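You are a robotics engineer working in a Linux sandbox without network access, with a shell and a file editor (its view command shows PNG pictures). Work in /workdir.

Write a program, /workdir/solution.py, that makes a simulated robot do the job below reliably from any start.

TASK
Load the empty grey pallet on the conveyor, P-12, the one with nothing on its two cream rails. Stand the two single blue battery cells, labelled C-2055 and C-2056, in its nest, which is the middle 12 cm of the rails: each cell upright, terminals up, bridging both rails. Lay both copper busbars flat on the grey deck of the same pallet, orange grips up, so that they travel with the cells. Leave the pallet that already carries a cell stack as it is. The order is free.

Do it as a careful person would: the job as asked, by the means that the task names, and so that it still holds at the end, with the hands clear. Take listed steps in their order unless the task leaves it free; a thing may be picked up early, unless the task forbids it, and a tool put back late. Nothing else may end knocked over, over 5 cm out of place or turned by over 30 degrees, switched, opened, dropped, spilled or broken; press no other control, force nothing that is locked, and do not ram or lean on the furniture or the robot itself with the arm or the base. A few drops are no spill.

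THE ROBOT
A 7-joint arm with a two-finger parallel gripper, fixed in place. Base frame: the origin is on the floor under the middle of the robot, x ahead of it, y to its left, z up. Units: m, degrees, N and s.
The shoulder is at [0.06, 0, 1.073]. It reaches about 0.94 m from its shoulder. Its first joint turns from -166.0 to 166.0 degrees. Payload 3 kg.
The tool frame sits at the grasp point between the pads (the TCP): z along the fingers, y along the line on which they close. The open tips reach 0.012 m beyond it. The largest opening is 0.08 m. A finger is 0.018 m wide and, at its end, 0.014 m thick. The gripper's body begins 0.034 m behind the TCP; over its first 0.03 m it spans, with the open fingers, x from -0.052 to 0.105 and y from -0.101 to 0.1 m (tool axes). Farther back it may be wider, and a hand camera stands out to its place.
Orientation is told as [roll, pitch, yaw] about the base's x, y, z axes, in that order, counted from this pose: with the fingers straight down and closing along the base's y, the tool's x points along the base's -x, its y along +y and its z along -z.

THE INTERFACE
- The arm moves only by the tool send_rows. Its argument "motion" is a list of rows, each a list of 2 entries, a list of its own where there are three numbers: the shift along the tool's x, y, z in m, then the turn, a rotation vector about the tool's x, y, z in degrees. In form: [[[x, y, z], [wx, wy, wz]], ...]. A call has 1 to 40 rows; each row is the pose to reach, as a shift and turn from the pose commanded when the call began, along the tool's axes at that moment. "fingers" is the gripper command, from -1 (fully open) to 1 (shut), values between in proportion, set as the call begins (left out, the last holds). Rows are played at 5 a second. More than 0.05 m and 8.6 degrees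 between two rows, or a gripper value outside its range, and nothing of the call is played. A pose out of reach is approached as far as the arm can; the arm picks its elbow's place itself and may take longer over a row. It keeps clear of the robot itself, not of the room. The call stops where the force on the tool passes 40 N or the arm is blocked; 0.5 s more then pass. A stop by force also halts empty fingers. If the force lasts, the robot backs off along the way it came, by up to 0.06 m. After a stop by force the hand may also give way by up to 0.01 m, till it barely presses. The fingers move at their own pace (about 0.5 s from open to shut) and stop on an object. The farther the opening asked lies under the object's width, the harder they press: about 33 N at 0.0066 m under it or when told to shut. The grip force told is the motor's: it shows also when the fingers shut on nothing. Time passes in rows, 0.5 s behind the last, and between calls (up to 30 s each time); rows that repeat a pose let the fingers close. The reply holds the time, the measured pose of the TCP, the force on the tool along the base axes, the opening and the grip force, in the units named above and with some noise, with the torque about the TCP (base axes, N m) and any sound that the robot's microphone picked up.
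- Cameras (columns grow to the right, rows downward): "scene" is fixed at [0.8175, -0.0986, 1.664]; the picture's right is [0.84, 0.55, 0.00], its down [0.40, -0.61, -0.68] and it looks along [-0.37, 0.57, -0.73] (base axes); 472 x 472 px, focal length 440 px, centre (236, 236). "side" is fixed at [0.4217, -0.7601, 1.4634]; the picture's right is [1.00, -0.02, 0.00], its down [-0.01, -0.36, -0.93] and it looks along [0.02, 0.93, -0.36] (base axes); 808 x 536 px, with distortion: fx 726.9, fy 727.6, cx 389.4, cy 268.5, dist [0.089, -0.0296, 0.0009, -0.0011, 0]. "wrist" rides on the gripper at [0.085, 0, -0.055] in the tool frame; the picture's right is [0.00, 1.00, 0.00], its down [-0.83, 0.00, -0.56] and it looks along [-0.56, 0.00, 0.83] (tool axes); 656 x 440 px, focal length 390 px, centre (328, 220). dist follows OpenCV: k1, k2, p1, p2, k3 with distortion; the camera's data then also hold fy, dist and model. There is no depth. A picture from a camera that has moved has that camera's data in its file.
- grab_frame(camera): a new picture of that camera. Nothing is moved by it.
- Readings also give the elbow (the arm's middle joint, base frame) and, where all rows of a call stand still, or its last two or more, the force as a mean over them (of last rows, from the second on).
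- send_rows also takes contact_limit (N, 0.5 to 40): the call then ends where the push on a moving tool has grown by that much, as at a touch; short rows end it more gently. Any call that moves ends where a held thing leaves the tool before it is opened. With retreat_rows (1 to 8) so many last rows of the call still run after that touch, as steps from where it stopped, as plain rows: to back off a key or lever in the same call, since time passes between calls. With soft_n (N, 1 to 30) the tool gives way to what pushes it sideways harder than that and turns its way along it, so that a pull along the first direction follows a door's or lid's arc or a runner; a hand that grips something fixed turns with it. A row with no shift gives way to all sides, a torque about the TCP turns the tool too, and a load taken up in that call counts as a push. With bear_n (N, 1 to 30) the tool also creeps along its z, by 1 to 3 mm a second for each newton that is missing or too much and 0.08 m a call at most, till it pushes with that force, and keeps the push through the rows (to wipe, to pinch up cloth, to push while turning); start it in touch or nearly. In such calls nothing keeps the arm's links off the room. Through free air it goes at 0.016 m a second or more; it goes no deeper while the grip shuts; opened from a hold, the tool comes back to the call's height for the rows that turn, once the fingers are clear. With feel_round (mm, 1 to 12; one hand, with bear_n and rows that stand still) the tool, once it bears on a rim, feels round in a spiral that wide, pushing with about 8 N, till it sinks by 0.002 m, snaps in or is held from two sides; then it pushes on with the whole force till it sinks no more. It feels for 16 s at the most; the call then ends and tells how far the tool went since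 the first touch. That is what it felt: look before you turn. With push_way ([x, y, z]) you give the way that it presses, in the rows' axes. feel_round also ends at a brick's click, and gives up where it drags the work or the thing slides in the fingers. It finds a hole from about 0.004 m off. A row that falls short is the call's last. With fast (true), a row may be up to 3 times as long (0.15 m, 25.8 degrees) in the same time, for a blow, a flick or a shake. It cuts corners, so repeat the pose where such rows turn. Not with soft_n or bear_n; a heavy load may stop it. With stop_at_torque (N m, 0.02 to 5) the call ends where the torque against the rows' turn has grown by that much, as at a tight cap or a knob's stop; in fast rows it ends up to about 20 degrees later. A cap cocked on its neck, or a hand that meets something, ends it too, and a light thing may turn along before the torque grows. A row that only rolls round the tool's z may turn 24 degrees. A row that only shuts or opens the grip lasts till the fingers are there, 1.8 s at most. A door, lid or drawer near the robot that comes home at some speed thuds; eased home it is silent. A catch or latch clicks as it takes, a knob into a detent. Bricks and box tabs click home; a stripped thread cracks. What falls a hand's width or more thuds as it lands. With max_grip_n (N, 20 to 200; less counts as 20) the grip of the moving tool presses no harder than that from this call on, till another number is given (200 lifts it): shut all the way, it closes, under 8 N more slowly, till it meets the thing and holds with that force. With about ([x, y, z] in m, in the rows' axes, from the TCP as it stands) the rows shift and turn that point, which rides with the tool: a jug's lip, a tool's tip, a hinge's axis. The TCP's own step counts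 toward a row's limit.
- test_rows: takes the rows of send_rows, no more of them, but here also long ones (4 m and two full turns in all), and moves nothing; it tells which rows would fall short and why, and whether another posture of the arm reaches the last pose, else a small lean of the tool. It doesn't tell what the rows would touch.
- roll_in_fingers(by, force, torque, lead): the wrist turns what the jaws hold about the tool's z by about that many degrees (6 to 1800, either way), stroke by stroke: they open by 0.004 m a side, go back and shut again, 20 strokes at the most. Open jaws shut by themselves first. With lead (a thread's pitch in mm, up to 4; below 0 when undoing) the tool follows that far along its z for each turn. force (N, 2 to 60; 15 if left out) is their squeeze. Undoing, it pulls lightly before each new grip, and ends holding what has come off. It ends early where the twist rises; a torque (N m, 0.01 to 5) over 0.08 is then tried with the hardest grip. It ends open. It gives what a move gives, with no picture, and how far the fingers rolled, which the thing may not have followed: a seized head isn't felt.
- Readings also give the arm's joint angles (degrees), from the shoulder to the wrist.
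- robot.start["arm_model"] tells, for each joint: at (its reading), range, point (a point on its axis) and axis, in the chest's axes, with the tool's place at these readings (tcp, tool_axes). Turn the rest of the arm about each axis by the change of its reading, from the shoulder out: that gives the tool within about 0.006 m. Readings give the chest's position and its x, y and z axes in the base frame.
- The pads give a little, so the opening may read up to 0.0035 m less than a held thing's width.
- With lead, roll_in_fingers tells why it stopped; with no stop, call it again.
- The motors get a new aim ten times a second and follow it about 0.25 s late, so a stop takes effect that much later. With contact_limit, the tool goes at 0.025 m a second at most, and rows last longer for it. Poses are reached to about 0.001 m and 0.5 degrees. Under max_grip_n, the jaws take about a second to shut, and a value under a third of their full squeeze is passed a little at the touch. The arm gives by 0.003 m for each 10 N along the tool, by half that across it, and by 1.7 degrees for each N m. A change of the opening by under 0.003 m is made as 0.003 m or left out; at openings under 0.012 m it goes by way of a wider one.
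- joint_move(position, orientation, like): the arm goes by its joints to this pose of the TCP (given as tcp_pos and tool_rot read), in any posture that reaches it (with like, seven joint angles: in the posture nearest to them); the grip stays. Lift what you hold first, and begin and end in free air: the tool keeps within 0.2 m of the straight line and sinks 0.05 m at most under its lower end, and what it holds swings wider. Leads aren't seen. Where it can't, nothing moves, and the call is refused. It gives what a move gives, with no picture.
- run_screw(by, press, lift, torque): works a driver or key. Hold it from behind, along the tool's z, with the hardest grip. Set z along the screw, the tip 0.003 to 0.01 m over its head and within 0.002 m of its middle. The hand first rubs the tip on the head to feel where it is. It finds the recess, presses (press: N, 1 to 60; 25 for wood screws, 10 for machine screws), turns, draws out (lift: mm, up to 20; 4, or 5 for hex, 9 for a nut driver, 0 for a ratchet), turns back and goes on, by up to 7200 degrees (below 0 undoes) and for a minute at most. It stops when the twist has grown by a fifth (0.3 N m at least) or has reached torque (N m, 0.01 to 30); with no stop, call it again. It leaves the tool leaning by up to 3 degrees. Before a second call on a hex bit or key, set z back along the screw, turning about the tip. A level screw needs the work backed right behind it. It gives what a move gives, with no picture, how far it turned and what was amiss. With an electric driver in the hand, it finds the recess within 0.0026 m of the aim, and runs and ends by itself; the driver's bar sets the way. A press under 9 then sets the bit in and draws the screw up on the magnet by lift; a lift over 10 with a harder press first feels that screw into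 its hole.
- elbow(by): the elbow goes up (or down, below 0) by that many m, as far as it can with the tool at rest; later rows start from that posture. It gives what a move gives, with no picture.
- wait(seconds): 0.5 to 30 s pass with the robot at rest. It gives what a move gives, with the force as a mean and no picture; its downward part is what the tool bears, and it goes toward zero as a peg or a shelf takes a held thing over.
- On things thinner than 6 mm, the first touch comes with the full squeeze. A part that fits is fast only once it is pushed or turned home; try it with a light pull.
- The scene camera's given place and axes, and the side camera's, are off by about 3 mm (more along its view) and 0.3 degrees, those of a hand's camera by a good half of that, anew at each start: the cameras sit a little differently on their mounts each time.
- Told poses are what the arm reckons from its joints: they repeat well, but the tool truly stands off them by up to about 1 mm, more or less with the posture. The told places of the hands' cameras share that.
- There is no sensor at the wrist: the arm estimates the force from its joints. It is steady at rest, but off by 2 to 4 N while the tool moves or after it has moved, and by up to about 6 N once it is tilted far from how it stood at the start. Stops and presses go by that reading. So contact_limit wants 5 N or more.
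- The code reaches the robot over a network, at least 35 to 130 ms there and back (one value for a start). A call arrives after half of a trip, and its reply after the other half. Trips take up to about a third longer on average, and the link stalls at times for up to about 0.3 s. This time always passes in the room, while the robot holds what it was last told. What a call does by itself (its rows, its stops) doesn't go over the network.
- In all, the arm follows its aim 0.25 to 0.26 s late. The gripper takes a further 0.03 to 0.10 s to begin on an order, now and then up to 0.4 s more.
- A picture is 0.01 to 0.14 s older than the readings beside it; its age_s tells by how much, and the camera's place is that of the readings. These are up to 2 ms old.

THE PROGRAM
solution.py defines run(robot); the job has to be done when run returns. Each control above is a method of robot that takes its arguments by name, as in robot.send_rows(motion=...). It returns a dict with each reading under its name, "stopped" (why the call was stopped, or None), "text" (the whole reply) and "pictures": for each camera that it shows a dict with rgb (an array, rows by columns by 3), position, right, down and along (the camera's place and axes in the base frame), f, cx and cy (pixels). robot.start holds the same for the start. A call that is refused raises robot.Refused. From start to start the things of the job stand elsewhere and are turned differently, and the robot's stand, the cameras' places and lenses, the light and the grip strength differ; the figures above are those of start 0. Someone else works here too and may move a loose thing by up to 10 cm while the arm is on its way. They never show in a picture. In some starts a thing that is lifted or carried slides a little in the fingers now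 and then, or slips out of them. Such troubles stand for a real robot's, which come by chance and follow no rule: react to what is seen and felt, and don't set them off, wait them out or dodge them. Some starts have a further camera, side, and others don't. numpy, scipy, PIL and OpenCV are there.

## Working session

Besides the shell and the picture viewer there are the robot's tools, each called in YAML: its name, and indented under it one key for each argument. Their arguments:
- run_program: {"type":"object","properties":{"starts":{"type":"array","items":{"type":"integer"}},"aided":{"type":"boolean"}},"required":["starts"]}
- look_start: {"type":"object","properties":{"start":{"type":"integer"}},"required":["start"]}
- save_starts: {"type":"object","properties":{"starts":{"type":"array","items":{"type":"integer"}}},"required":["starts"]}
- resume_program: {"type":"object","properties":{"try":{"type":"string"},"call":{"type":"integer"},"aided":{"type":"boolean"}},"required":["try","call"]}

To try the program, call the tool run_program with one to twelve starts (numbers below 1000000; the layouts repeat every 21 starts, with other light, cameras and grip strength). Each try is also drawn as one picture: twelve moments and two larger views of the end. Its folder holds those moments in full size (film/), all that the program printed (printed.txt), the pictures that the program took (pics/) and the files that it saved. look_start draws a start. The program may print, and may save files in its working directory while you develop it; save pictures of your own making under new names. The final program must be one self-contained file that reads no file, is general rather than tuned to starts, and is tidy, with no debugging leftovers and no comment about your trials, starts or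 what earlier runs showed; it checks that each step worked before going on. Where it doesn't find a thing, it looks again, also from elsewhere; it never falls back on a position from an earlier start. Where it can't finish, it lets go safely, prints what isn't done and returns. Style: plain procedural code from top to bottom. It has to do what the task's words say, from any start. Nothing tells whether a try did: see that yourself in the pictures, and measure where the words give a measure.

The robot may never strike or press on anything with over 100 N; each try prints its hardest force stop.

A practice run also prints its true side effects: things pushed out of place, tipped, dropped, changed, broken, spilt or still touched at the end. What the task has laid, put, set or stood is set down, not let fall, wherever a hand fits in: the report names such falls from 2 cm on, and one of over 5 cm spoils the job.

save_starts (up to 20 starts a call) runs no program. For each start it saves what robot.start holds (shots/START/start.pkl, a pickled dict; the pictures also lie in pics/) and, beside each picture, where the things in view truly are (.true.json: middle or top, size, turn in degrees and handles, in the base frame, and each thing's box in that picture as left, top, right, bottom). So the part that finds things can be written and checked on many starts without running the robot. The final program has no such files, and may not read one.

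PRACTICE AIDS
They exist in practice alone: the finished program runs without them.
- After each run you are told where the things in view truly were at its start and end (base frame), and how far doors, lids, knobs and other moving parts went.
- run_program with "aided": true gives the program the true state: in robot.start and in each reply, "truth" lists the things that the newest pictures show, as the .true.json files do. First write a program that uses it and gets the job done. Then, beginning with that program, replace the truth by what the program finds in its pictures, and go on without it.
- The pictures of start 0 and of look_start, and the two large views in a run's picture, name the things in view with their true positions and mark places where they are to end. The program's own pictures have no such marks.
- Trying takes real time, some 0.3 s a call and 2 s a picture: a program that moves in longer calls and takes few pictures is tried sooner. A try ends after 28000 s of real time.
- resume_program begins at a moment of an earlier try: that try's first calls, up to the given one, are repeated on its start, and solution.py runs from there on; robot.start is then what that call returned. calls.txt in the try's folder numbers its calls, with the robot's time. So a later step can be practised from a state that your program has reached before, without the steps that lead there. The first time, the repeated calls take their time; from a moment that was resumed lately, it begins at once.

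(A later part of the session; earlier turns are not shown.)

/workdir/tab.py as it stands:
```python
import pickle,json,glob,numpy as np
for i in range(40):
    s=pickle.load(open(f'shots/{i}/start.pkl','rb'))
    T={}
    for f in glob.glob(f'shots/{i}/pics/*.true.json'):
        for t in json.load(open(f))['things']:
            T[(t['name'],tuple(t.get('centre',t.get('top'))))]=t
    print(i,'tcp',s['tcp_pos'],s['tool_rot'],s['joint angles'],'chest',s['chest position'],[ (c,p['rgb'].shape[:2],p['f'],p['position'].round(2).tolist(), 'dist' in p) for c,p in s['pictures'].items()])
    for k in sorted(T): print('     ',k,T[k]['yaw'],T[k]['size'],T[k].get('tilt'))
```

View /workdir/pics/m0.png

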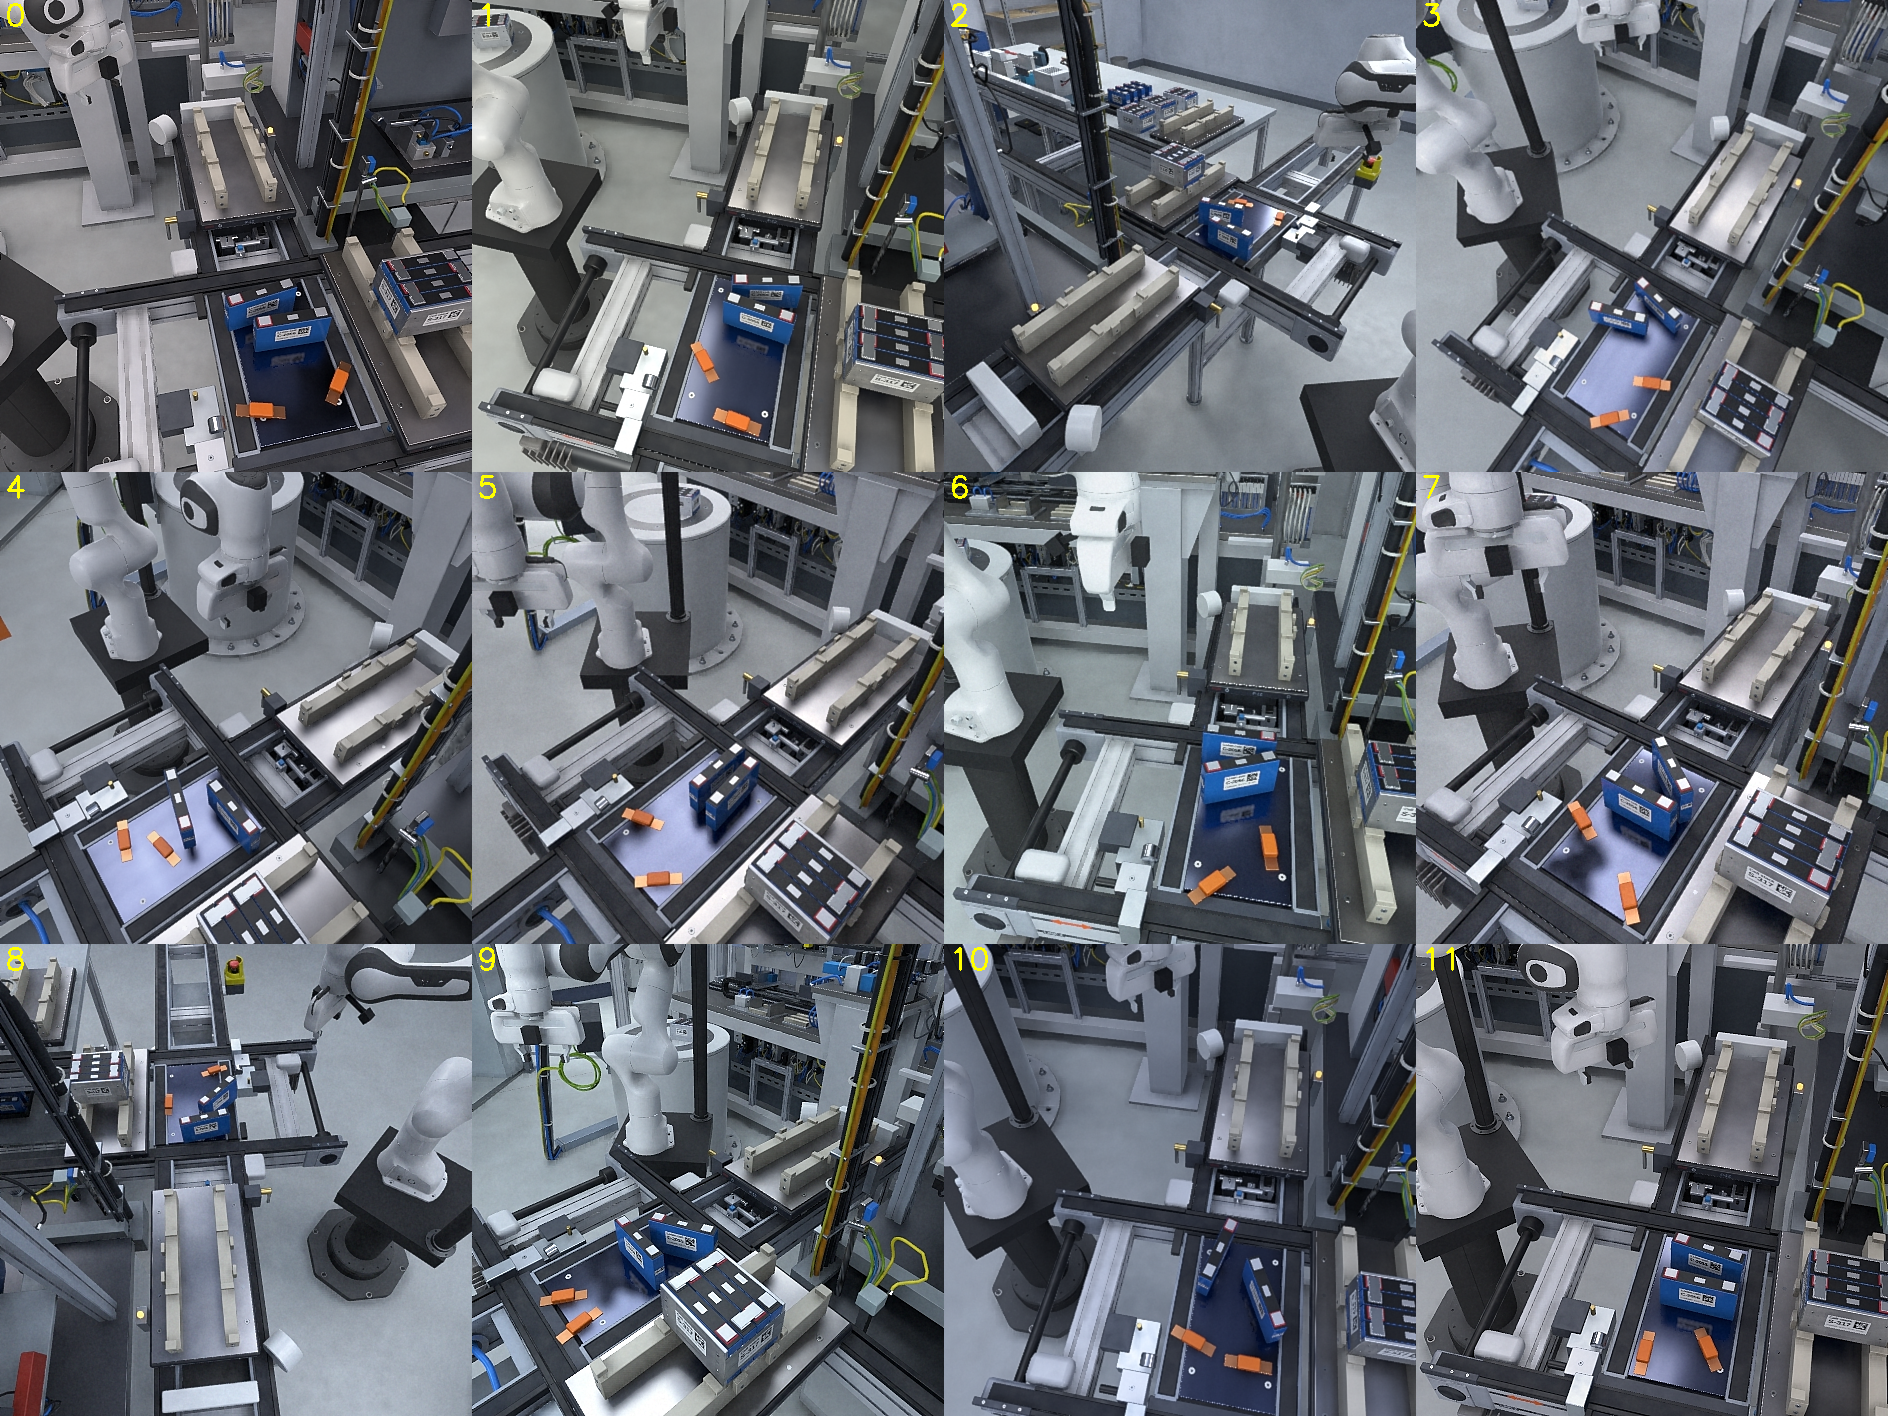

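```bash
cd /workdir; python3 tab.py | grep tcp | tail -18 | cut -c1-330; python3 -c "
import cv2
im=cv2.imread('shots/0/pics/000_wrist.png'); cv2.imwrite('pics/a.png',cv2.resize(im,None,fx=2,fy=2,interpolation=cv2.INTER_CUBIC))
"
```

```text
22 tcp [0.434, 0.1266, 1.1692] [-0.2, 0.0, 0.2] [15.6, -29.8, 2.6, 133.6, 1.2, 76.3, 17.3] chest [-0.0001, 0.0001, 1.0732] [('scene', (472, 472), 396.9, [0.75, 0.62, 1.77], False), ('wrist', (440, 656), 390.0, [0.35, 0.13, 1.22], False), ('side', (536, 808), 726.9, [0.09, -1.2, 1.32], True)]
23 tcp [0.213, 0.3581, 1.2193] [0.0, 0.0, -0.1] [77.4, -30.9, -8.1, 126.8, -4.2, 83.8, 71.0] chest [0.0001, 0.0, 1.0728] [('scene', (472, 472), 619.4, [1.11, -0.36, 1.86], False), ('wrist', (440, 656), 390.0, [0.13, 0.36, 1.27], False), ('side', (536, 808), 689.3, [1.22, -0.1, 1.18], True)]
24 tcp [0.2565, 0.3576, 1.1757] [0.1, 0.0, -0.1] [72.6, -28.0, -9.4, 130.9, -4.5, 76.7, 65.4] chest [0.0001, -0.0, 1.073] [('scene', (472, 472), 424.0, [0.92, 0.15, 1.84], False), ('wrist', (440, 656), 390.0, [0.17, 0.36, 1.23], False), ('side', (536, 808), 726.9, [0.47, -0.46, 1.32], True)]
25 tcp [0.4338, 0.3029, 1.2067] [0.0, 0.0, 0.0] [37.1, -14.5, 1.7, 114.6, 0.4, 79.9, 38.7] chest [0.0001, -0.0001, 1.0731] [('scene', (472, 472), 443.2, [0.96, -0.6, 1.64], False), ('wrist', (440, 656), 390.0, [0.35, 0.3, 1.26], False), ('side', (536, 808), 726.9, [0.2, -0.74, 1.19], True)]
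26 tcp [0.3851, 0.276, 1.194] [0.0, 0.0, 0.0] [38.1, -24.2, 1.9, 125.4, 0.8, 78.7, 39.6] chest [-0.0, 0.0, 1.0731] [('scene', (472, 472), 434.9, [1.15, 0.08, 1.67], False), ('wrist', (440, 656), 390.0, [0.3, 0.28, 1.25], False), ('side', (536, 808), 726.9, [0.58, -0.56, 1.22], True)]
27 tcp [0.3892, -0.2169, 1.2132] [0.0, 0.0, 0.0] [-29.1, -29.8, -3.3, 127.2, -1.6, 82.6, -31.7] chest [0.0, -0.0, 1.073] [('scene', (472, 472), 431.2, [0.76, -0.59, 1.84], False), ('wrist', (440, 656), 390.0, [0.3, -0.22, 1.27], False), ('side', (536, 808), 726.9, [1.37, -1.06, 1.46], True)]
28 tcp [0.5222, 0.1548, 1.1915] [0.0, 0.0, 0.0] [16.8, -13.5, 1.5, 115.7, 0.4, 77.7, 18.2] chest [0.0001, -0.0, 1.0729] [('scene', (472, 472), 474.8, [0.81, -0.12, 1.75], False), ('wrist', (440, 656), 390.0, [0.44, 0.15, 1.25], False), ('side', (536, 808), 726.9, [1.68, 0.17, 1.48], True)]
29 tcp [0.2836, 0.2803, 1.2363] [0.0, 0.0, -0.1] [44.2, -35.8, 5.2, 128.2, 3.0, 87.5, 48.3] chest [-0.0001, -0.0001, 1.0729] [('scene', (472, 472), 443.7, [1.14, 0.41, 1.69], False), ('wrist', (440, 656), 390.0, [0.2, 0.28, 1.29], False), ('side', (536, 808), 622.2, [1.13, -0.18, 1.27], True)]
30 tcp [0.3886, -0.0131, 1.2253] [0.0, 0.0, -0.1] [-0.4, -41.2, -1.3, 133.4, -0.8, 87.8, -1.2] chest [0.0, -0.0, 1.073] [('scene', (472, 472), 404.5, [1.07, 0.0, 1.8], False), ('wrist', (440, 656), 390.0, [0.3, -0.01, 1.28], False), ('side', (536, 808), 726.9, [1.12, -0.89, 1.32], True)]
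31 tcp [0.386, 0.0275, 1.218] [0.0, 0.0, 0.0] [1.7, -41.7, 2.2, 134.8, 1.4, 86.9, 3.2] chest [0.0002, -0.0, 1.0729] [('scene', (472, 472), 469.2, [0.95, -0.15, 1.55], False), ('wrist', (440, 656), 390.0, [0.3, 0.03, 1.27], False), ('side', (536, 808), 726.9, [0.35, -0.52, 1.22], True)]
32 tcp [0.2425, 0.5048, 1.1761] [0.0, 0.0, -0.1] [69.8, -4.8, 0.4, 108.6, 0.0, 76.2, 70.2] chest [-0.0001, -0.0001, 1.0729] [('scene', (472, 472), 431.7, [0.81, -0.11, 1.75], False), ('wrist', (440, 656), 390.0, [0.16, 0.5, 1.23], False), ('side', (536, 808), 687.5, [0.81, -0.43, 1.23], True)]
33 tcp [0.2045, 0.416, 1.2541] [0.0, 0.0, 0.0] [66.3, -20.9, 3.7, 113.7, 1.4, 87.1, 69.6] chest [-0.0, -0.0001, 1.0729] [('scene', (472, 472), 441.3, [0.94, -0.35, 1.64], False), ('wrist', (440, 656), 390.0, [0.12, 0.42, 1.31], False), ('side', (536, 808), 700.0, [0.34, -0.66, 1.28], True)]
34 tcp [0.3793, -0.3025, 1.1644] [0.1, 0.0, -0.1] [-12.8, -24.5, -26.1, 127.3, -10.8, 75.2, -33.9] chest [-0.0001, -0.0, 1.0731] [('scene', (472, 472), 445.1, [0.81, -0.69, 1.78], False), ('wrist', (440, 656), 390.0, [0.29, -0.3, 1.22], False), ('side', (536, 808), 726.9, [0.81, -1.27, 1.57], True)]
35 tcp [0.2343, 0.439, 1.2115] [0.0, 0.0, -0.1] [66.4, -16.0, 1.7, 115.4, 0.5, 80.6, 68.0] chest [0.0001, -0.0, 1.073] [('scene', (472, 472), 477.3, [1.26, 0.35, 1.52], False), ('wrist', (440, 656), 390.0, [0.15, 0.44, 1.27], False), ('side', (536, 808), 572.5, [0.87, -0.28, 1.38], True)]
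36 tcp [0.4387, 0.2801, 1.24] [0.0, 0.0, -0.1] [34.1, -15.8, 2.0, 111.0, 0.5, 84.9, 36.1] chest [-0.0, 0.0, 1.0731] [('scene', (472, 472), 419.8, [1.08, 0.09, 1.79], False), ('wrist', (440, 656), 390.0, [0.36, 0.28, 1.3], False), ('side', (536, 808), 676.7, [0.96, -0.52, 1.23], True)]
37 tcp [0.5106, -0.147, 1.2493] [0.0, 0.0, -0.1] [-15.1, -15.1, -2.5, 108.9, -0.7, 86.2, -17.4] chest [-0.0001, 0.0002, 1.0731] [('scene', (472, 472), 425.2, [0.98, -0.48, 1.84], False), ('wrist', (440, 656), 390.0, [0.42, -0.15, 1.3], False), ('side', (536, 808), 598.6, [1.17, -0.76, 1.34], True)]
38 tcp [0.3027, 0.2598, 1.2343] [0.0, 0.1, 0.0] [39.1, -36.4, 5.6, 128.8, 3.3, 87.5, 43.4] chest [-0.0, 0.0, 1.073] [('scene', (472, 472), 459.0, [-0.15, 0.75, 1.79], False), ('wrist', (440, 656), 390.0, [0.22, 0.26, 1.29], False), ('side', (536, 808), 726.9, [0.6, -0.47, 1.22], True)]
39 tcp [0.3746, 0.3438, 1.1667] [0.0, -0.1, 0.1] [46.5, -17.1, 0.9, 123.0, 0.3, 74.1, 47.3] chest [-0.0001, -0.0, 1.0731] [('scene', (472, 472), 423.4, [0.86, -0.16, 1.78], False), ('wrist', (440, 656), 390.0, [0.29, 0.34, 1.22], False), ('side', (536, 808), 684.1, [1.41, 0.21, 1.25], True)]
```

View /workdir/pics/m1.png

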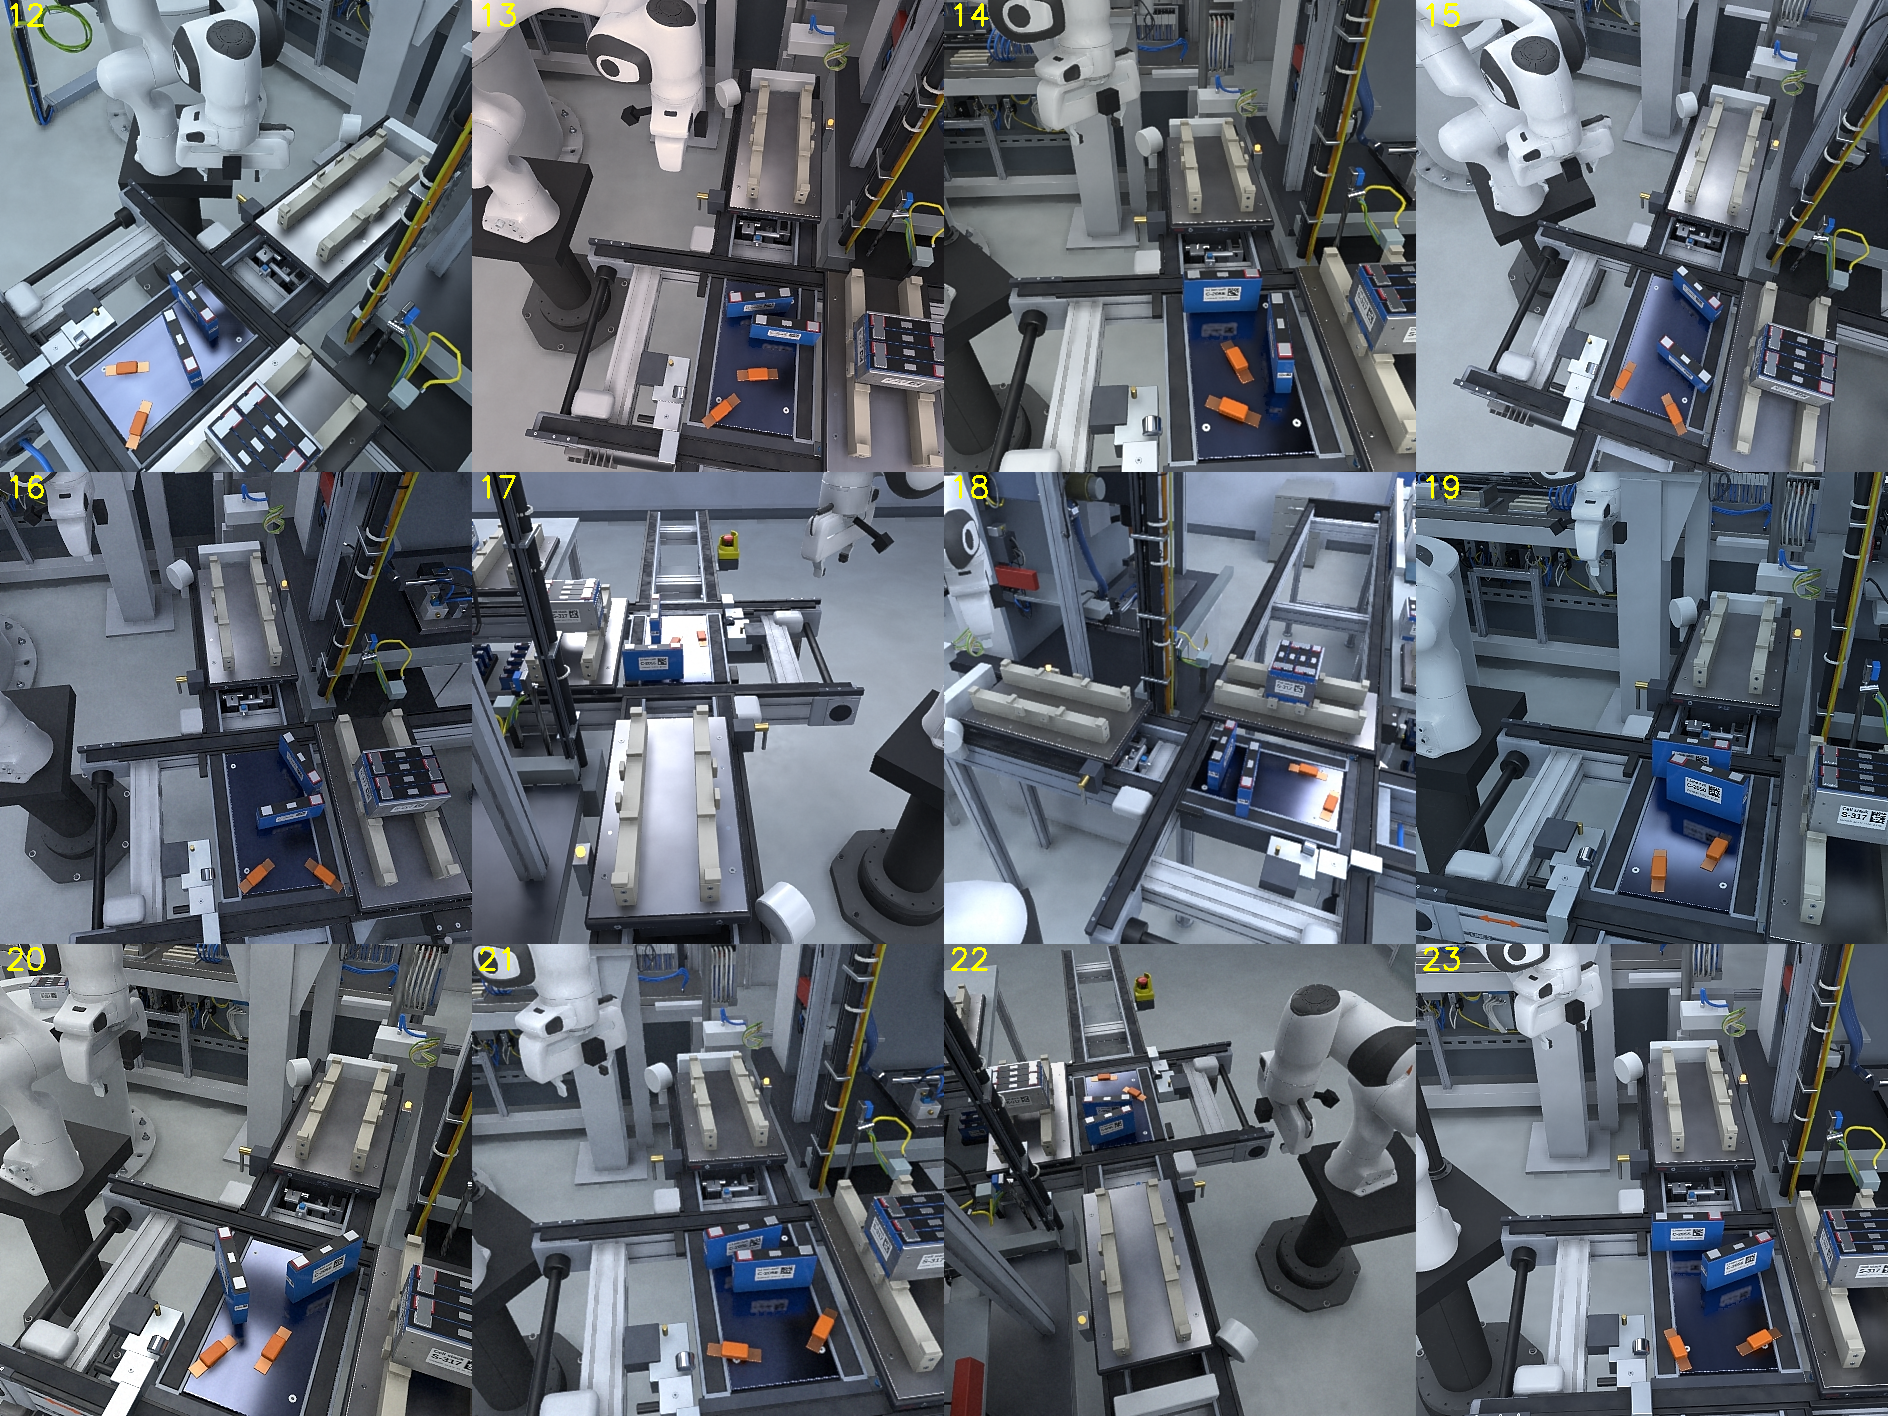

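```bash
mkdir -p /workdir/dev; cd /workdir; cat > dev/base.py <<'E'
import pickle, json
import numpy as np, cv2
from scipy.spatial.transform import Rotation as Rot
R0=np.diag([-1.,1,-1])
class S: pass
def pose(r): return np.array(r['tcp_pos']), Rot.from_euler('xyz',r['tool_rot'],degrees=True).as_matrix()@R0
def down(yaw,lean=0,roll=0):
    return Rot.from_euler('z',yaw,degrees=True).as_matrix()@Rot.from_euler('y',-lean,degrees=True).as_matrix()@Rot.from_euler('x',roll,degrees=True).as_matrix()@R0
def rows(p0,Ra,p,R,step=0.04,turn=8):
    d=Ra.T@(p-p0); w=Rot.from_matrix(Ra.T@R).as_rotvec(degrees=True)
    n=int(max(1,np.ceil(np.linalg.norm(d)/step),np.ceil(np.linalg.norm(w)/turn)))
    return [[(d*k/n).tolist(),(w*k/n).tolist()] for k in range(1,n+1)]
def go(robot,p,R,step=0.04,turn=8,hold=1,**kw):
    p=np.array(p,float)
    m=rows(S.p,S.R,p,R,step,turn); m+= [m[-1]]*hold
    r=robot.send_rows(motion=m,**kw)
    q,Q=pose(r)
    print('go',p.round(4),'err',((q-p)*1000).round(1),Rot.from_matrix(Q@R.T).as_rotvec(degrees=True).round(2),r['stopped'],r['joint angles'],'F',r['contact_force'],'T',r['ft_torque'],r['opening'],r['finger_force'],list(r['pictures']))
    if r['stopped'] or np.linalg.norm(q-p)>0.005: S.p,S.R=q,Q; print(r['text'])
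    else: S.p,S.R=p,R
    return r
def things(r,name): return [t for t in (r['truth']['things'] if isinstance(r['truth'],dict) else r['truth']) if t['name']==name]
E
cat > dev/e1.py <<'E'
def run(robot):
    s=robot.start
    print(s['truth'])
    S.p,S.R=pose(s)
    n=things(s,'pallet P-12 nest')[0]; c=np.array(n['top']); yaw=n['yaw']
    ex=np.array([np.cos(np.radians(yaw)),np.sin(np.radians(yaw)),0]); ey=np.array([-ex[1],ex[0],0]); ez=np.array([0,0,1.])
    for (a,b,h,y,l) in [(-0.2,0,0.25,0,0),(-0.08,0,0.22,0,-15),(-0.12,-0.12,0.12,0,0),(-0.12,0.08,0.12,0,0),(0,-0.25,0.15,90,0),(-0.16,0,0.06,0,10),(-0.2,-0.3,0.25,0,0),(-0.2,-0.55,0.2,0,0),(-0.1,-0.55,0.15,0,-10)]:
        r=go(robot,c+a*ex+b*ey+h*ez,down(yaw+y,l))
        r=robot.grab_frame(camera='wrist')
    print(r['text'])
    r=robot.grab_frame(camera='side');r=robot.grab_frame(camera='scene')
    for x in np.arange(0.80,0.90,0.01):
        print(x,robot.test_rows(motion=rows(S.p,S.R,np.array([x,0,0.95]),down(0),1,90))['text'])
E
cat dev/base.py dev/e1.py > solution.py
```

```text
(no output)
```

run_program:
  starts: [19]
  aided: true

```text
start 19: the program ran to its end; ended at 21 s after 30 calls; force stops 0; side effects: none; picture: runs/003_start19/film.png
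truly, at the start (base frame, m): copper busbar middle [0.663, -0.403, 0.858], turned 99.0 degrees; workpiece pallet middle [0.707, 0.278, 0.916], turned 0.0 degrees; copper busbar middle [0.75, -0.341, 0.858], turned 75.0 degrees; battery cell middle [0.672, -0.16, 0.9], turned 0.0 degrees; pallet P-12 nest top [0.707, 0.287, 0.951], turned 0.0 degrees; battery cell middle [0.713, -0.236, 0.9], turned 165.0 degrees
truly, at the end (base frame, m): copper busbar middle [0.663, -0.403, 0.858], turned 99.0 degrees; workpiece pallet middle [0.707, 0.278, 0.916], turned 0.0 degrees; copper busbar middle [0.75, -0.341, 0.858], turned 75.0 degrees; battery cell middle [0.672, -0.16, 0.9], turned 0.0 degrees; pallet P-12 nest top [0.707, 0.287, 0.951], turned 0.0 degrees; battery cell middle [0.713, -0.236, 0.9], turned 165.0 degrees; cell stack middle [0.966, -0.291, 0.985], turned 0.0 degrees; workpiece pallet middle [0.966, -0.3, 0.902], turned 0.0 degrees
 1, 'foot_top_z': [0.851, 0.948]}]
go [0.507 0.287 1.201] err [-0.4  0.4 -0.7] [-0.1  0.   0. ] None [20.3, -5.8, 11.8, 106.1, 1.2, 79.7, 31.8] F [1.0, -0.1, 0.2] T [0.2, -0.24, -0.13] 0.0801 0.0 []
go [0.627 0.287 1.171] err [-0.2  0.3 -0.6] [-0.   0.1  0.2] None [18.0, 26.1, 9.5, 66.1, 2.6, 101.7, 27.1] F [0.9, 0.0, 0.4] T [-0.23, -0.07, -0.03] 0.0801 0.0 []
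go [0.587 0.167 1.071] err [-0.1 -0.2  0.4] [-0.1  0.2  0.1] None [11.9, 1.1, 5.7, 117.1, -0.2, 62.1, 17.6] F [0.8, 0.2, 0.1] T [0.18, -0.03, 0.05] 0.0801 0.1 []
go [0.587 0.367 1.071] err [-0.3  0.6 -0.2] [ 0.  -0.1  0. ] None [23.1, 16.8, 13.4, 96.7, -4.3, 66.8, 37.6] F [0.3, -0.7, 0.0] T [0.28, -0.11, -0.03] 0.0801 0.1 []
go [0.707 0.037 1.101] err [ 0.3 -0.5 -0.3] [0.1 0.2 0.3] None [-4.9, 17.1, 9.3, 91.6, -2.8, 71.8, -85.3] F [2.2, -0.1, 0.4] T [0.06, -0.07, 0.03] 0.0801 0.1 []
go [0.547 0.287 1.011] err [-0.1  0.1 -0.2] [-0.2  -0.1  -0.23] None [14.9, 3.3, 16.7, 126.5, -9.5, 42.3, 38.4] F [1.8, -0.6, -0.1] T [0.19, -0.18, 0.0] 0.0801 0.0 []
go [ 0.507 -0.013  1.201] err [-0.7 -0.2  0. ] [ 0.   0.2 -0.1] None [2.3, -20.5, -3.4, 121.1, -1.2, 79.6, -0.5] F [1.1, -0.9, -0.3] T [0.22, -0.03, -0.02] 0.0801 0.0 []
go [ 0.507 -0.263  1.151] err [-0.4 -0.8  0. ] [ 0.   0.2 -0.1] None [-7.9, -8.1, -21.4, 115.3, -3.2, 72.5, -28.0] F [1.9, 0.0, 1.1] T [0.12, -0.14, 0.05] 0.0801 0.1 []
go [ 0.607 -0.263  1.101] err [ 0.   0.3 -0.3] [ 0.   0.3 -0.2] None [-7.1, 16.0, -19.8, 92.4, 0.8, 81.7, -26.6] F [0.7, 0.9, 0.5] T [-0.03, -0.07, -0.24] 0.0801 0.1 []
taken
0.8 every row is in reach
0.81 every row is in reach
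0.8200000000000001 every row is in reach
0.8300000000000001 every row is in reach
0.8400000000000001 every row is in reach
0.8500000000000001 every row is in reach
0.8600000000000001 every row is in reach
0.8700000000000001 would fall short: row 1 (row 1: the arm is stretched; short by 0.013 m and 0.0 degrees; no clear posture reaches the last pose from here; it does with the tool turned by [21.0, -21.0, 0.0] degrees about the base axes)
0.8800000000000001 would fall short: row 1 (row 1: the arm is stretched; short by 0.032 m and 1.0 degrees; no clear posture reaches the last pose from here; it does with the tool turned by [21.0, -21.0, 0.0] degrees about the base axes)
0.8900000000000001 would fall short: row 1 (row 1: the arm is stretched; short by 0.051 m and 1.0 degrees; no clear posture reaches the last pose from here; it does with the tool turned by [0.0, -30.0, 0.0] degrees about the base axes)
```

```bash
cd /workdir; ls runs/003_start19 runs/003_start19/pics; head -c 1500 runs/003_start19/printed.txt; cat runs/003_start19/calls.txt | head; cat > dev/mont.py <<'E'
import sys,cv2,numpy as np
out=sys.argv[1]; n=int(sys.argv[2]); sc=float(sys.argv[3]); ims=[]
for f in sys.argv[4:]:
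    im=cv2.imread(f); im=cv2.resize(im,None,fx=sc,fy=sc,interpolation=cv2.INTER_CUBIC if sc>1 else cv2.INTER_AREA); cv2.putText(im,f.split('/')[-1],(5,15),0,0.5,(0,255,255),1); ims.append(im)
H=max(i.shape[0] for i in ims);W=max(i.shape[1] for i in ims)
ims=[cv2.copyMakeBorder(i,0,H-i.shape[0],0,W-i.shape[1],0) for i in ims]
while len(ims)%n: ims.append(np.zeros_like(ims[0]))
cv2.imwrite(out,np.vstack([np.hstack(ims[k:k+n]) for k in range(0,len(ims),n)]))
E
python3 dev/mont.py pics/a.png 3 1 $(ls runs/003_start19/pics/*wrist.png | tail -9)
```

```text
runs/003_start19:
calls.txt
film
film.png
pics
printed.txt
solution.py

runs/003_start19/pics:
000_scene.json
000_scene.png
000_side.json
000_side.png
000_wrist.json
000_wrist.png
002_wrist.json
002_wrist.png
004_wrist.json
004_wrist.png
007_wrist.json
007_wrist.png
009_wrist.json
009_wrist.png
012_wrist.json
012_wrist.png
014_wrist.json
014_wrist.png
017_wrist.json
017_wrist.png
019_wrist.json
019_wrist.png
021_wrist.json
021_wrist.png
022_side.json
022_side.png
023_scene.json
023_scene.png
[{'name': 'copper busbar', 'centre': [0.663, -0.403, 0.858], 'size': [0.09, 0.025, 0.014], 'yaw': 99.0, 'tilt': 0, 'foot_top_z': [0.851, 0.865]}, {'name': 'workpiece pallet', 'centre': [0.707, 0.278, 0.916], 'size': [0.248, 0.446, 0.094], 'yaw': 0.0, 'tilt': 0, 'foot_top_z': [0.869, 0.963]}, {'name': 'copper busbar', 'centre': [0.75, -0.341, 0.858], 'size': [0.09, 0.025, 0.014], 'yaw': 75.0, 'tilt': 0, 'foot_top_z': [0.851, 0.865]}, {'name': 'battery cell', 'centre': [0.672, -0.16, 0.9], 'size': [0.148, 0.026, 0.095], 'yaw': 0.0, 'tilt': 1, 'foot_top_z': [0.851, 0.948]}, {'name': 'pallet P-12 nest', 'top': [0.707, 0.287, 0.951], 'size': [0.155, 0.126], 'yaw': 0.0}, {'name': 'battery cell', 'centre': [0.713, -0.236, 0.9], 'size': [0.148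, 0.026, 0.095], 'yaw': 165.0, 'tilt': 1, 'foot_top_z': [0.851, 0.948]}]
go [0.507 0.287 1.201] err [-0.4  0.4 -0.7] [-0.1  0.   0. ] None [20.3, -5.8, 11.8, 106.1, 1.2, 79.7, 31.8] F [1.0, -0.1, 0.2] T [0.2, -0.24, -0.13] 0.0801 0.0 []
go [0.627 0.287 1.171] err [-0.2  0.3 -0.6] [-0.   0.1  0.2] None [18.0, 26.1, 9.5, 66.1, 2.6, 101.7, 27.1] F [0.9, 0.0, 0.4] T [-0.23, -0.07, -0.03] 0.0801 0.0 []
go [0.587 0.167 1.071] err [-0.1 -0.2  0.4] [-0.1  0.2  0.1] None [11.9, 1.1, 5.7, 117.1, -0.2, 62.1, 17.6] F [0.8, 0.2, 0.1] T [0.18, -0.03, 0.05] 0.0801 0.1 []
go [0.587 0.367 1.071] err [-0.3  0.6 -0.2] [ 0.  -0.1  0. ] None [23.1, 16.8, 13.4, 96.7, -4.3, 66.8, 37.6] F [0.3, -0.7, 0.0] T [0.28, -0.11, -0.03] 0.0801 0.1 []
go [0.707 0.037 1.101] err 1 1.8 s send_rows
2 1.8 s grab_frame
3 3.5 s send_rows
4 3.5 s grab_frame
5 5.3 s send_rows
6 5.3 s grab_frame
7 7.1 s send_rows
8 7.2 s grab_frame
9 10.3 s send_rows
10 10.4 s grab_frame
```

View /workdir/pics/a.png

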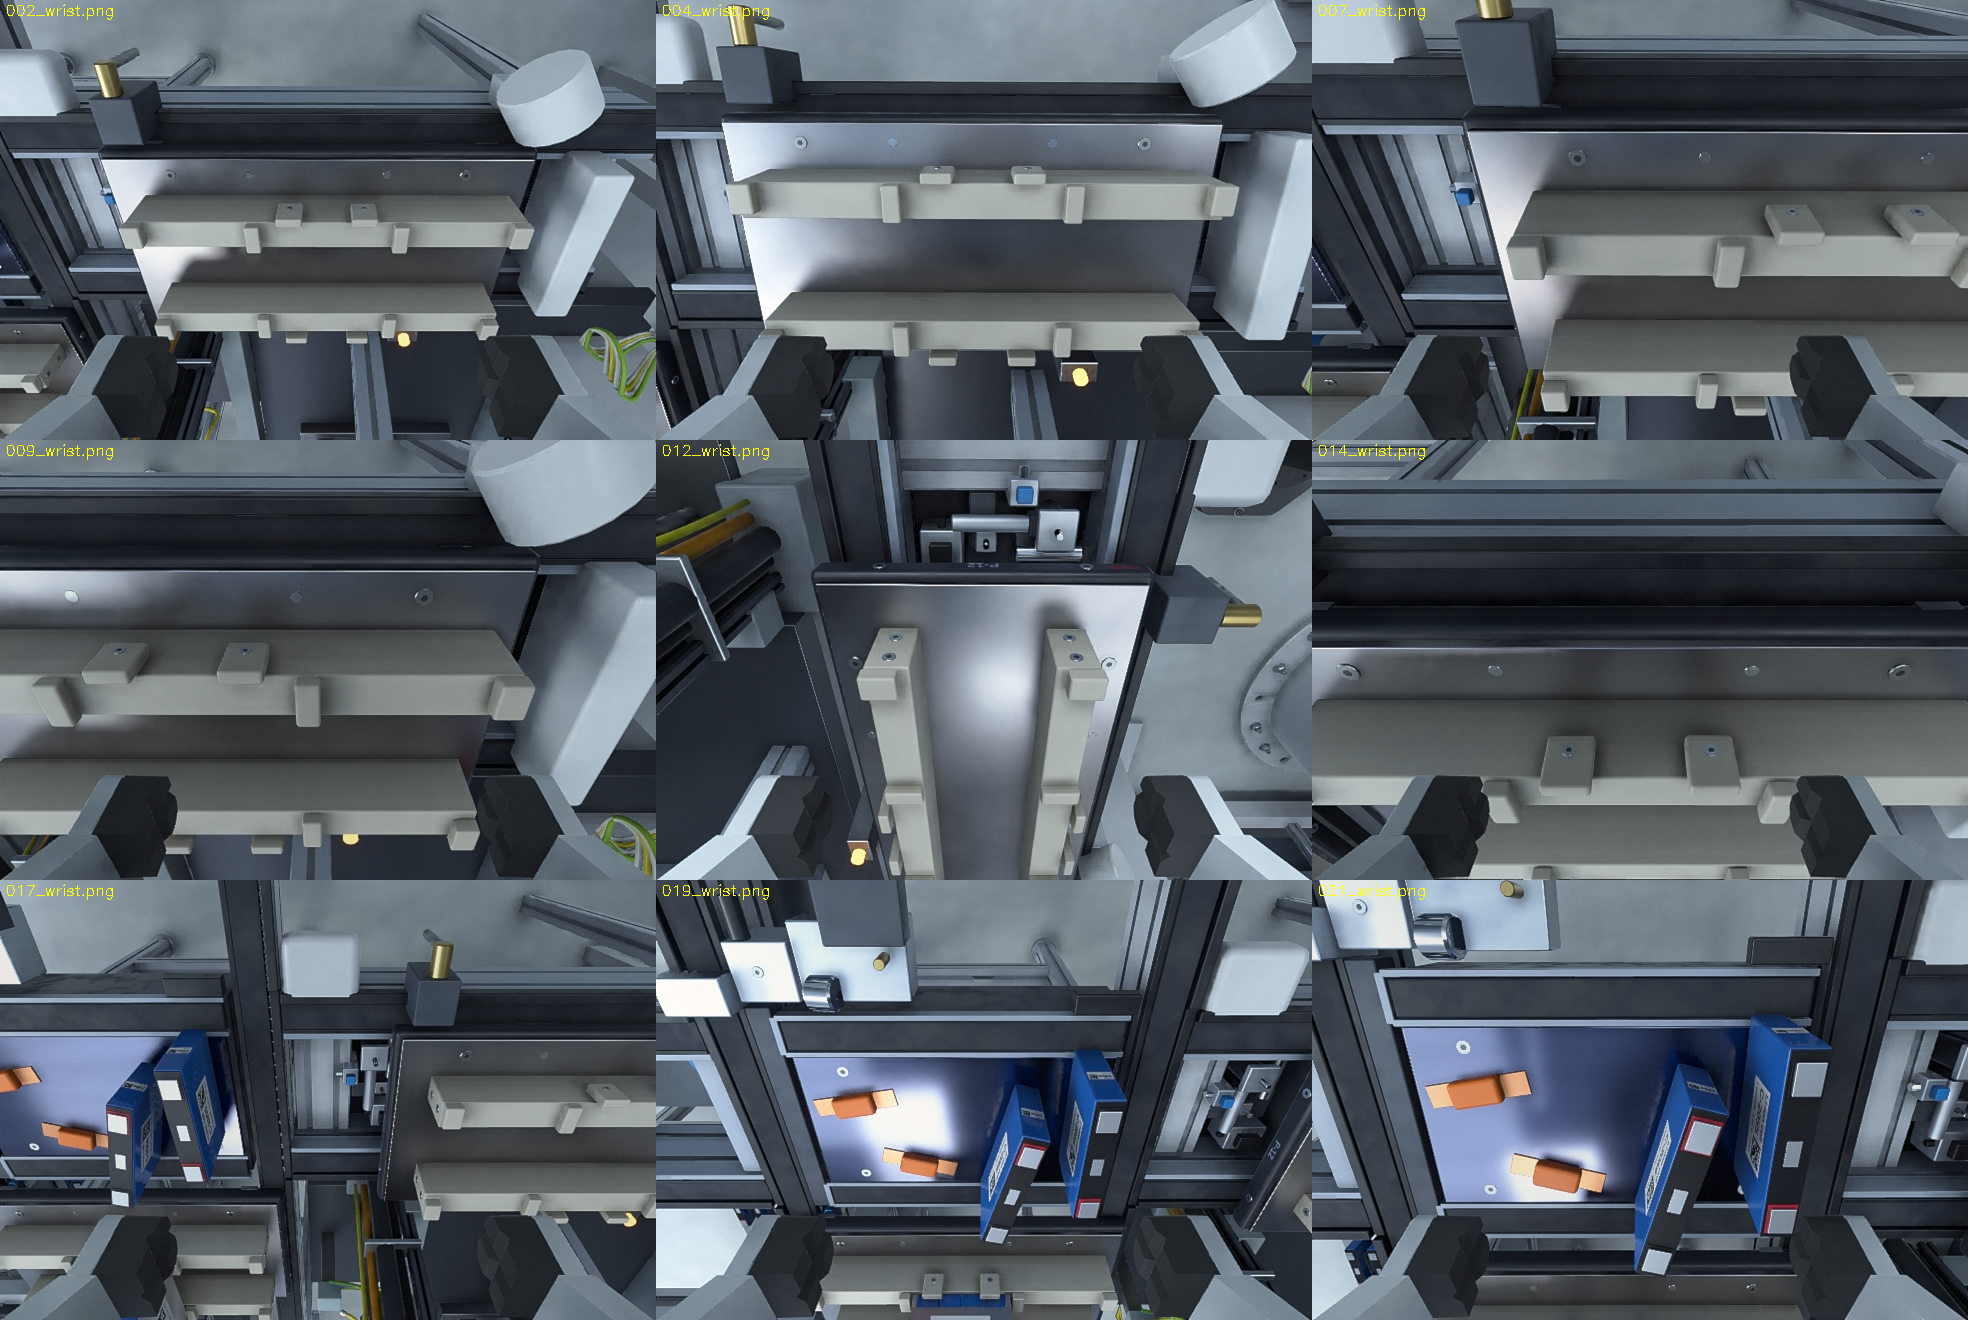

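```bash
cd /workdir; cat > dev/cam.py <<'E'
import json,cv2,numpy as np
def load(f):
    c=json.load(open(f.replace('.png','.json')))
    c={k:(np.array(v) if isinstance(v,list) else v) for k,v in c.items()}
    c['rgb']=cv2.imread(f)[:,:,::-1].copy(); return c
def proj(c,P):
    d=np.asarray(P,float)-c['position']; z=d@c['along']; x=d@c['right']/z; y=d@c['down']/z
    if 'dist' in c:
        k1,k2,p1,p2,k3=c['dist']; r=x*x+y*y; g=1+r*(k1+r*(k2+r*k3))
        x,y=x*g+2*p1*x*y+p2*(r+2*x*x), y*g+p1*(r+2*y*y)+2*p2*x*y
    return np.stack([c['cx']+c['f']*x,c['cy']+c.get('fy',c['f'])*y],-1)
def ray(c,u,v): 
    d=c['along']+c['right']*(u-c['cx'])/c['f']+c['down']*(v-c['cy'])/c['f']; return d/np.linalg.norm(d)
def tri(obs):
    A=np.zeros((3,3));b=np.zeros(3)
    for c,u,v in obs:
        d=ray(c,u,v);M=np.eye(3)-np.outer(d,d);A+=M;b+=M@c['position']
    p=np.linalg.solve(A,b); return p,[ (proj(c,p)-[u,v]).round(1) for c,u,v in obs]
def ortho(c,o,ea,eb,ra,rb,res,grid=0.02):
    a=np.arange(ra[0],ra[1],res);b=np.arange(rb[0],rb[1],res)
    P=np.array(o)+a[None,:,None]*np.array(ea)+b[:,None,None]*np.array(eb)
    uv=proj(c,P).astype(np.float32)-0.5
    im=cv2.remap(c['rgb'],uv[...,0],uv[...,1],cv2.INTER_CUBIC)[:,:,::-1].copy()
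    if grid:
        ov=im.copy()
        for t in np.arange(-1,1,grid):
            x=int(round((t-ra[0])/res));y=int(round((t-rb[0])/res))
            cv2.line(ov,(x,0),(x,9999),(0,255,0),1);cv2.line(ov,(0,y),(9999,y),(0,255,0),1)
            cv2.putText(im,'%d'%round(t*1000),(x,10),0,0.35,(0,255,255),1);cv2.putText(im,'%d'%round(t*1000),(0,y),0,0.35,(0,255,255),1)
        im=cv2.addWeighted(im,.75,ov,.25,0)
    return im
E
python3 -c "
import sys;sys.path.insert(0,'dev')
from cam import *
d='runs/003_start19/pics/'
c=load(d+'004_wrist.png');c2=load(d+'012_wrist.png')
a=ortho(c,[.707,.287,.951],[0,1,0],[1,0,0],(-.26,.26),(-.14,.14),.0004)
b=ortho(c,[.707,.287,.895],[0,1,0],[1,0,0],(-.26,.26),(-.14,.14),.0004)
cv2.imwrite('pics/a.png',np.vstack([a,b]))
"
```

```text
(no output)
```

View /workdir/pics/a.png

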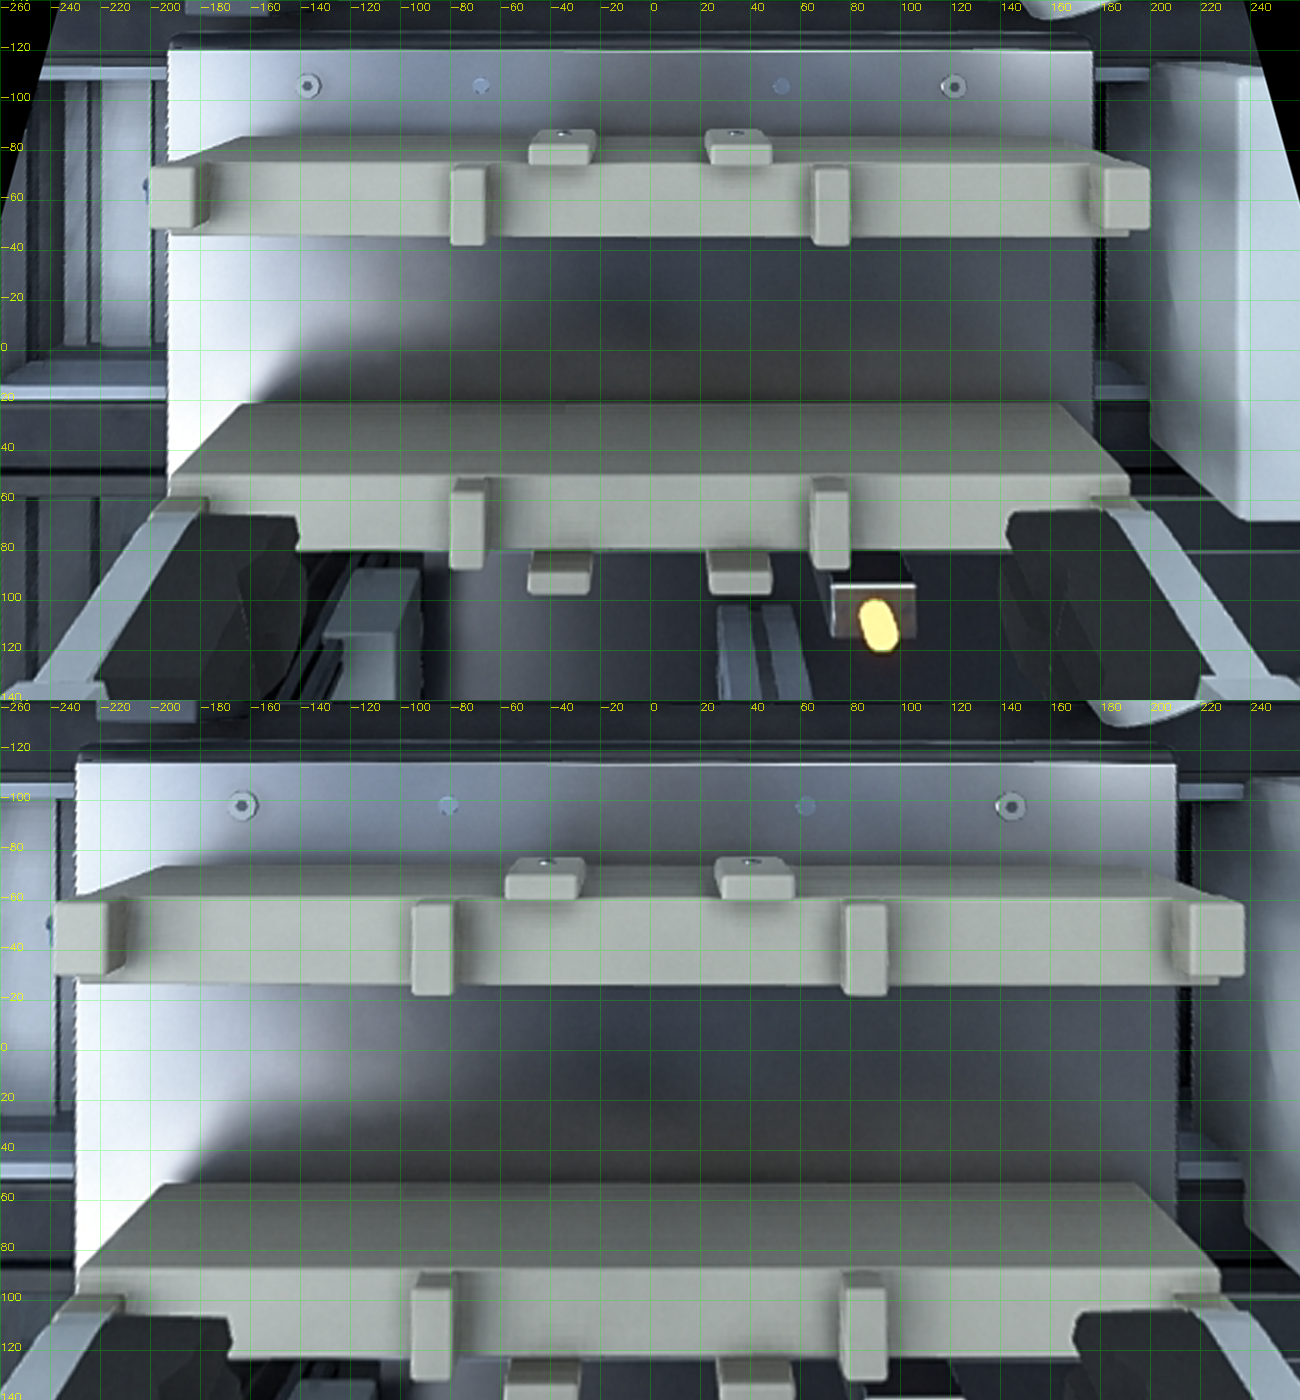

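```bash
cd /workdir; cat > dev/e2.py <<'E'
def run(robot):
    s=robot.start
    S.p,S.R=pose(s)
    c=s['pictures']['side']
    p=c['position']+0.40*c['along']+np.array([0,0,0.0]); print(p,c['along'])
    a=np.degrees(np.arctan2(c['along'][1],c['along'][0]))
    p[2]=c['position'][2]-0.06
    go(robot,[0.42,-0.2,1.25],down(0))
    for y,f in [(a-90,-1),(a,-1),(a,0),(a+90,0)]:
        r=go(robot,p,down(y),fingers=f,hold=3)
        r=robot.grab_frame(camera='side')
        print(r['tcp_pos'],r['tool_rot'])
        r=robot.grab_frame(camera='wrist')
E
cat dev/base.py dev/e2.py > solution.py
```

```text
(no output)
```

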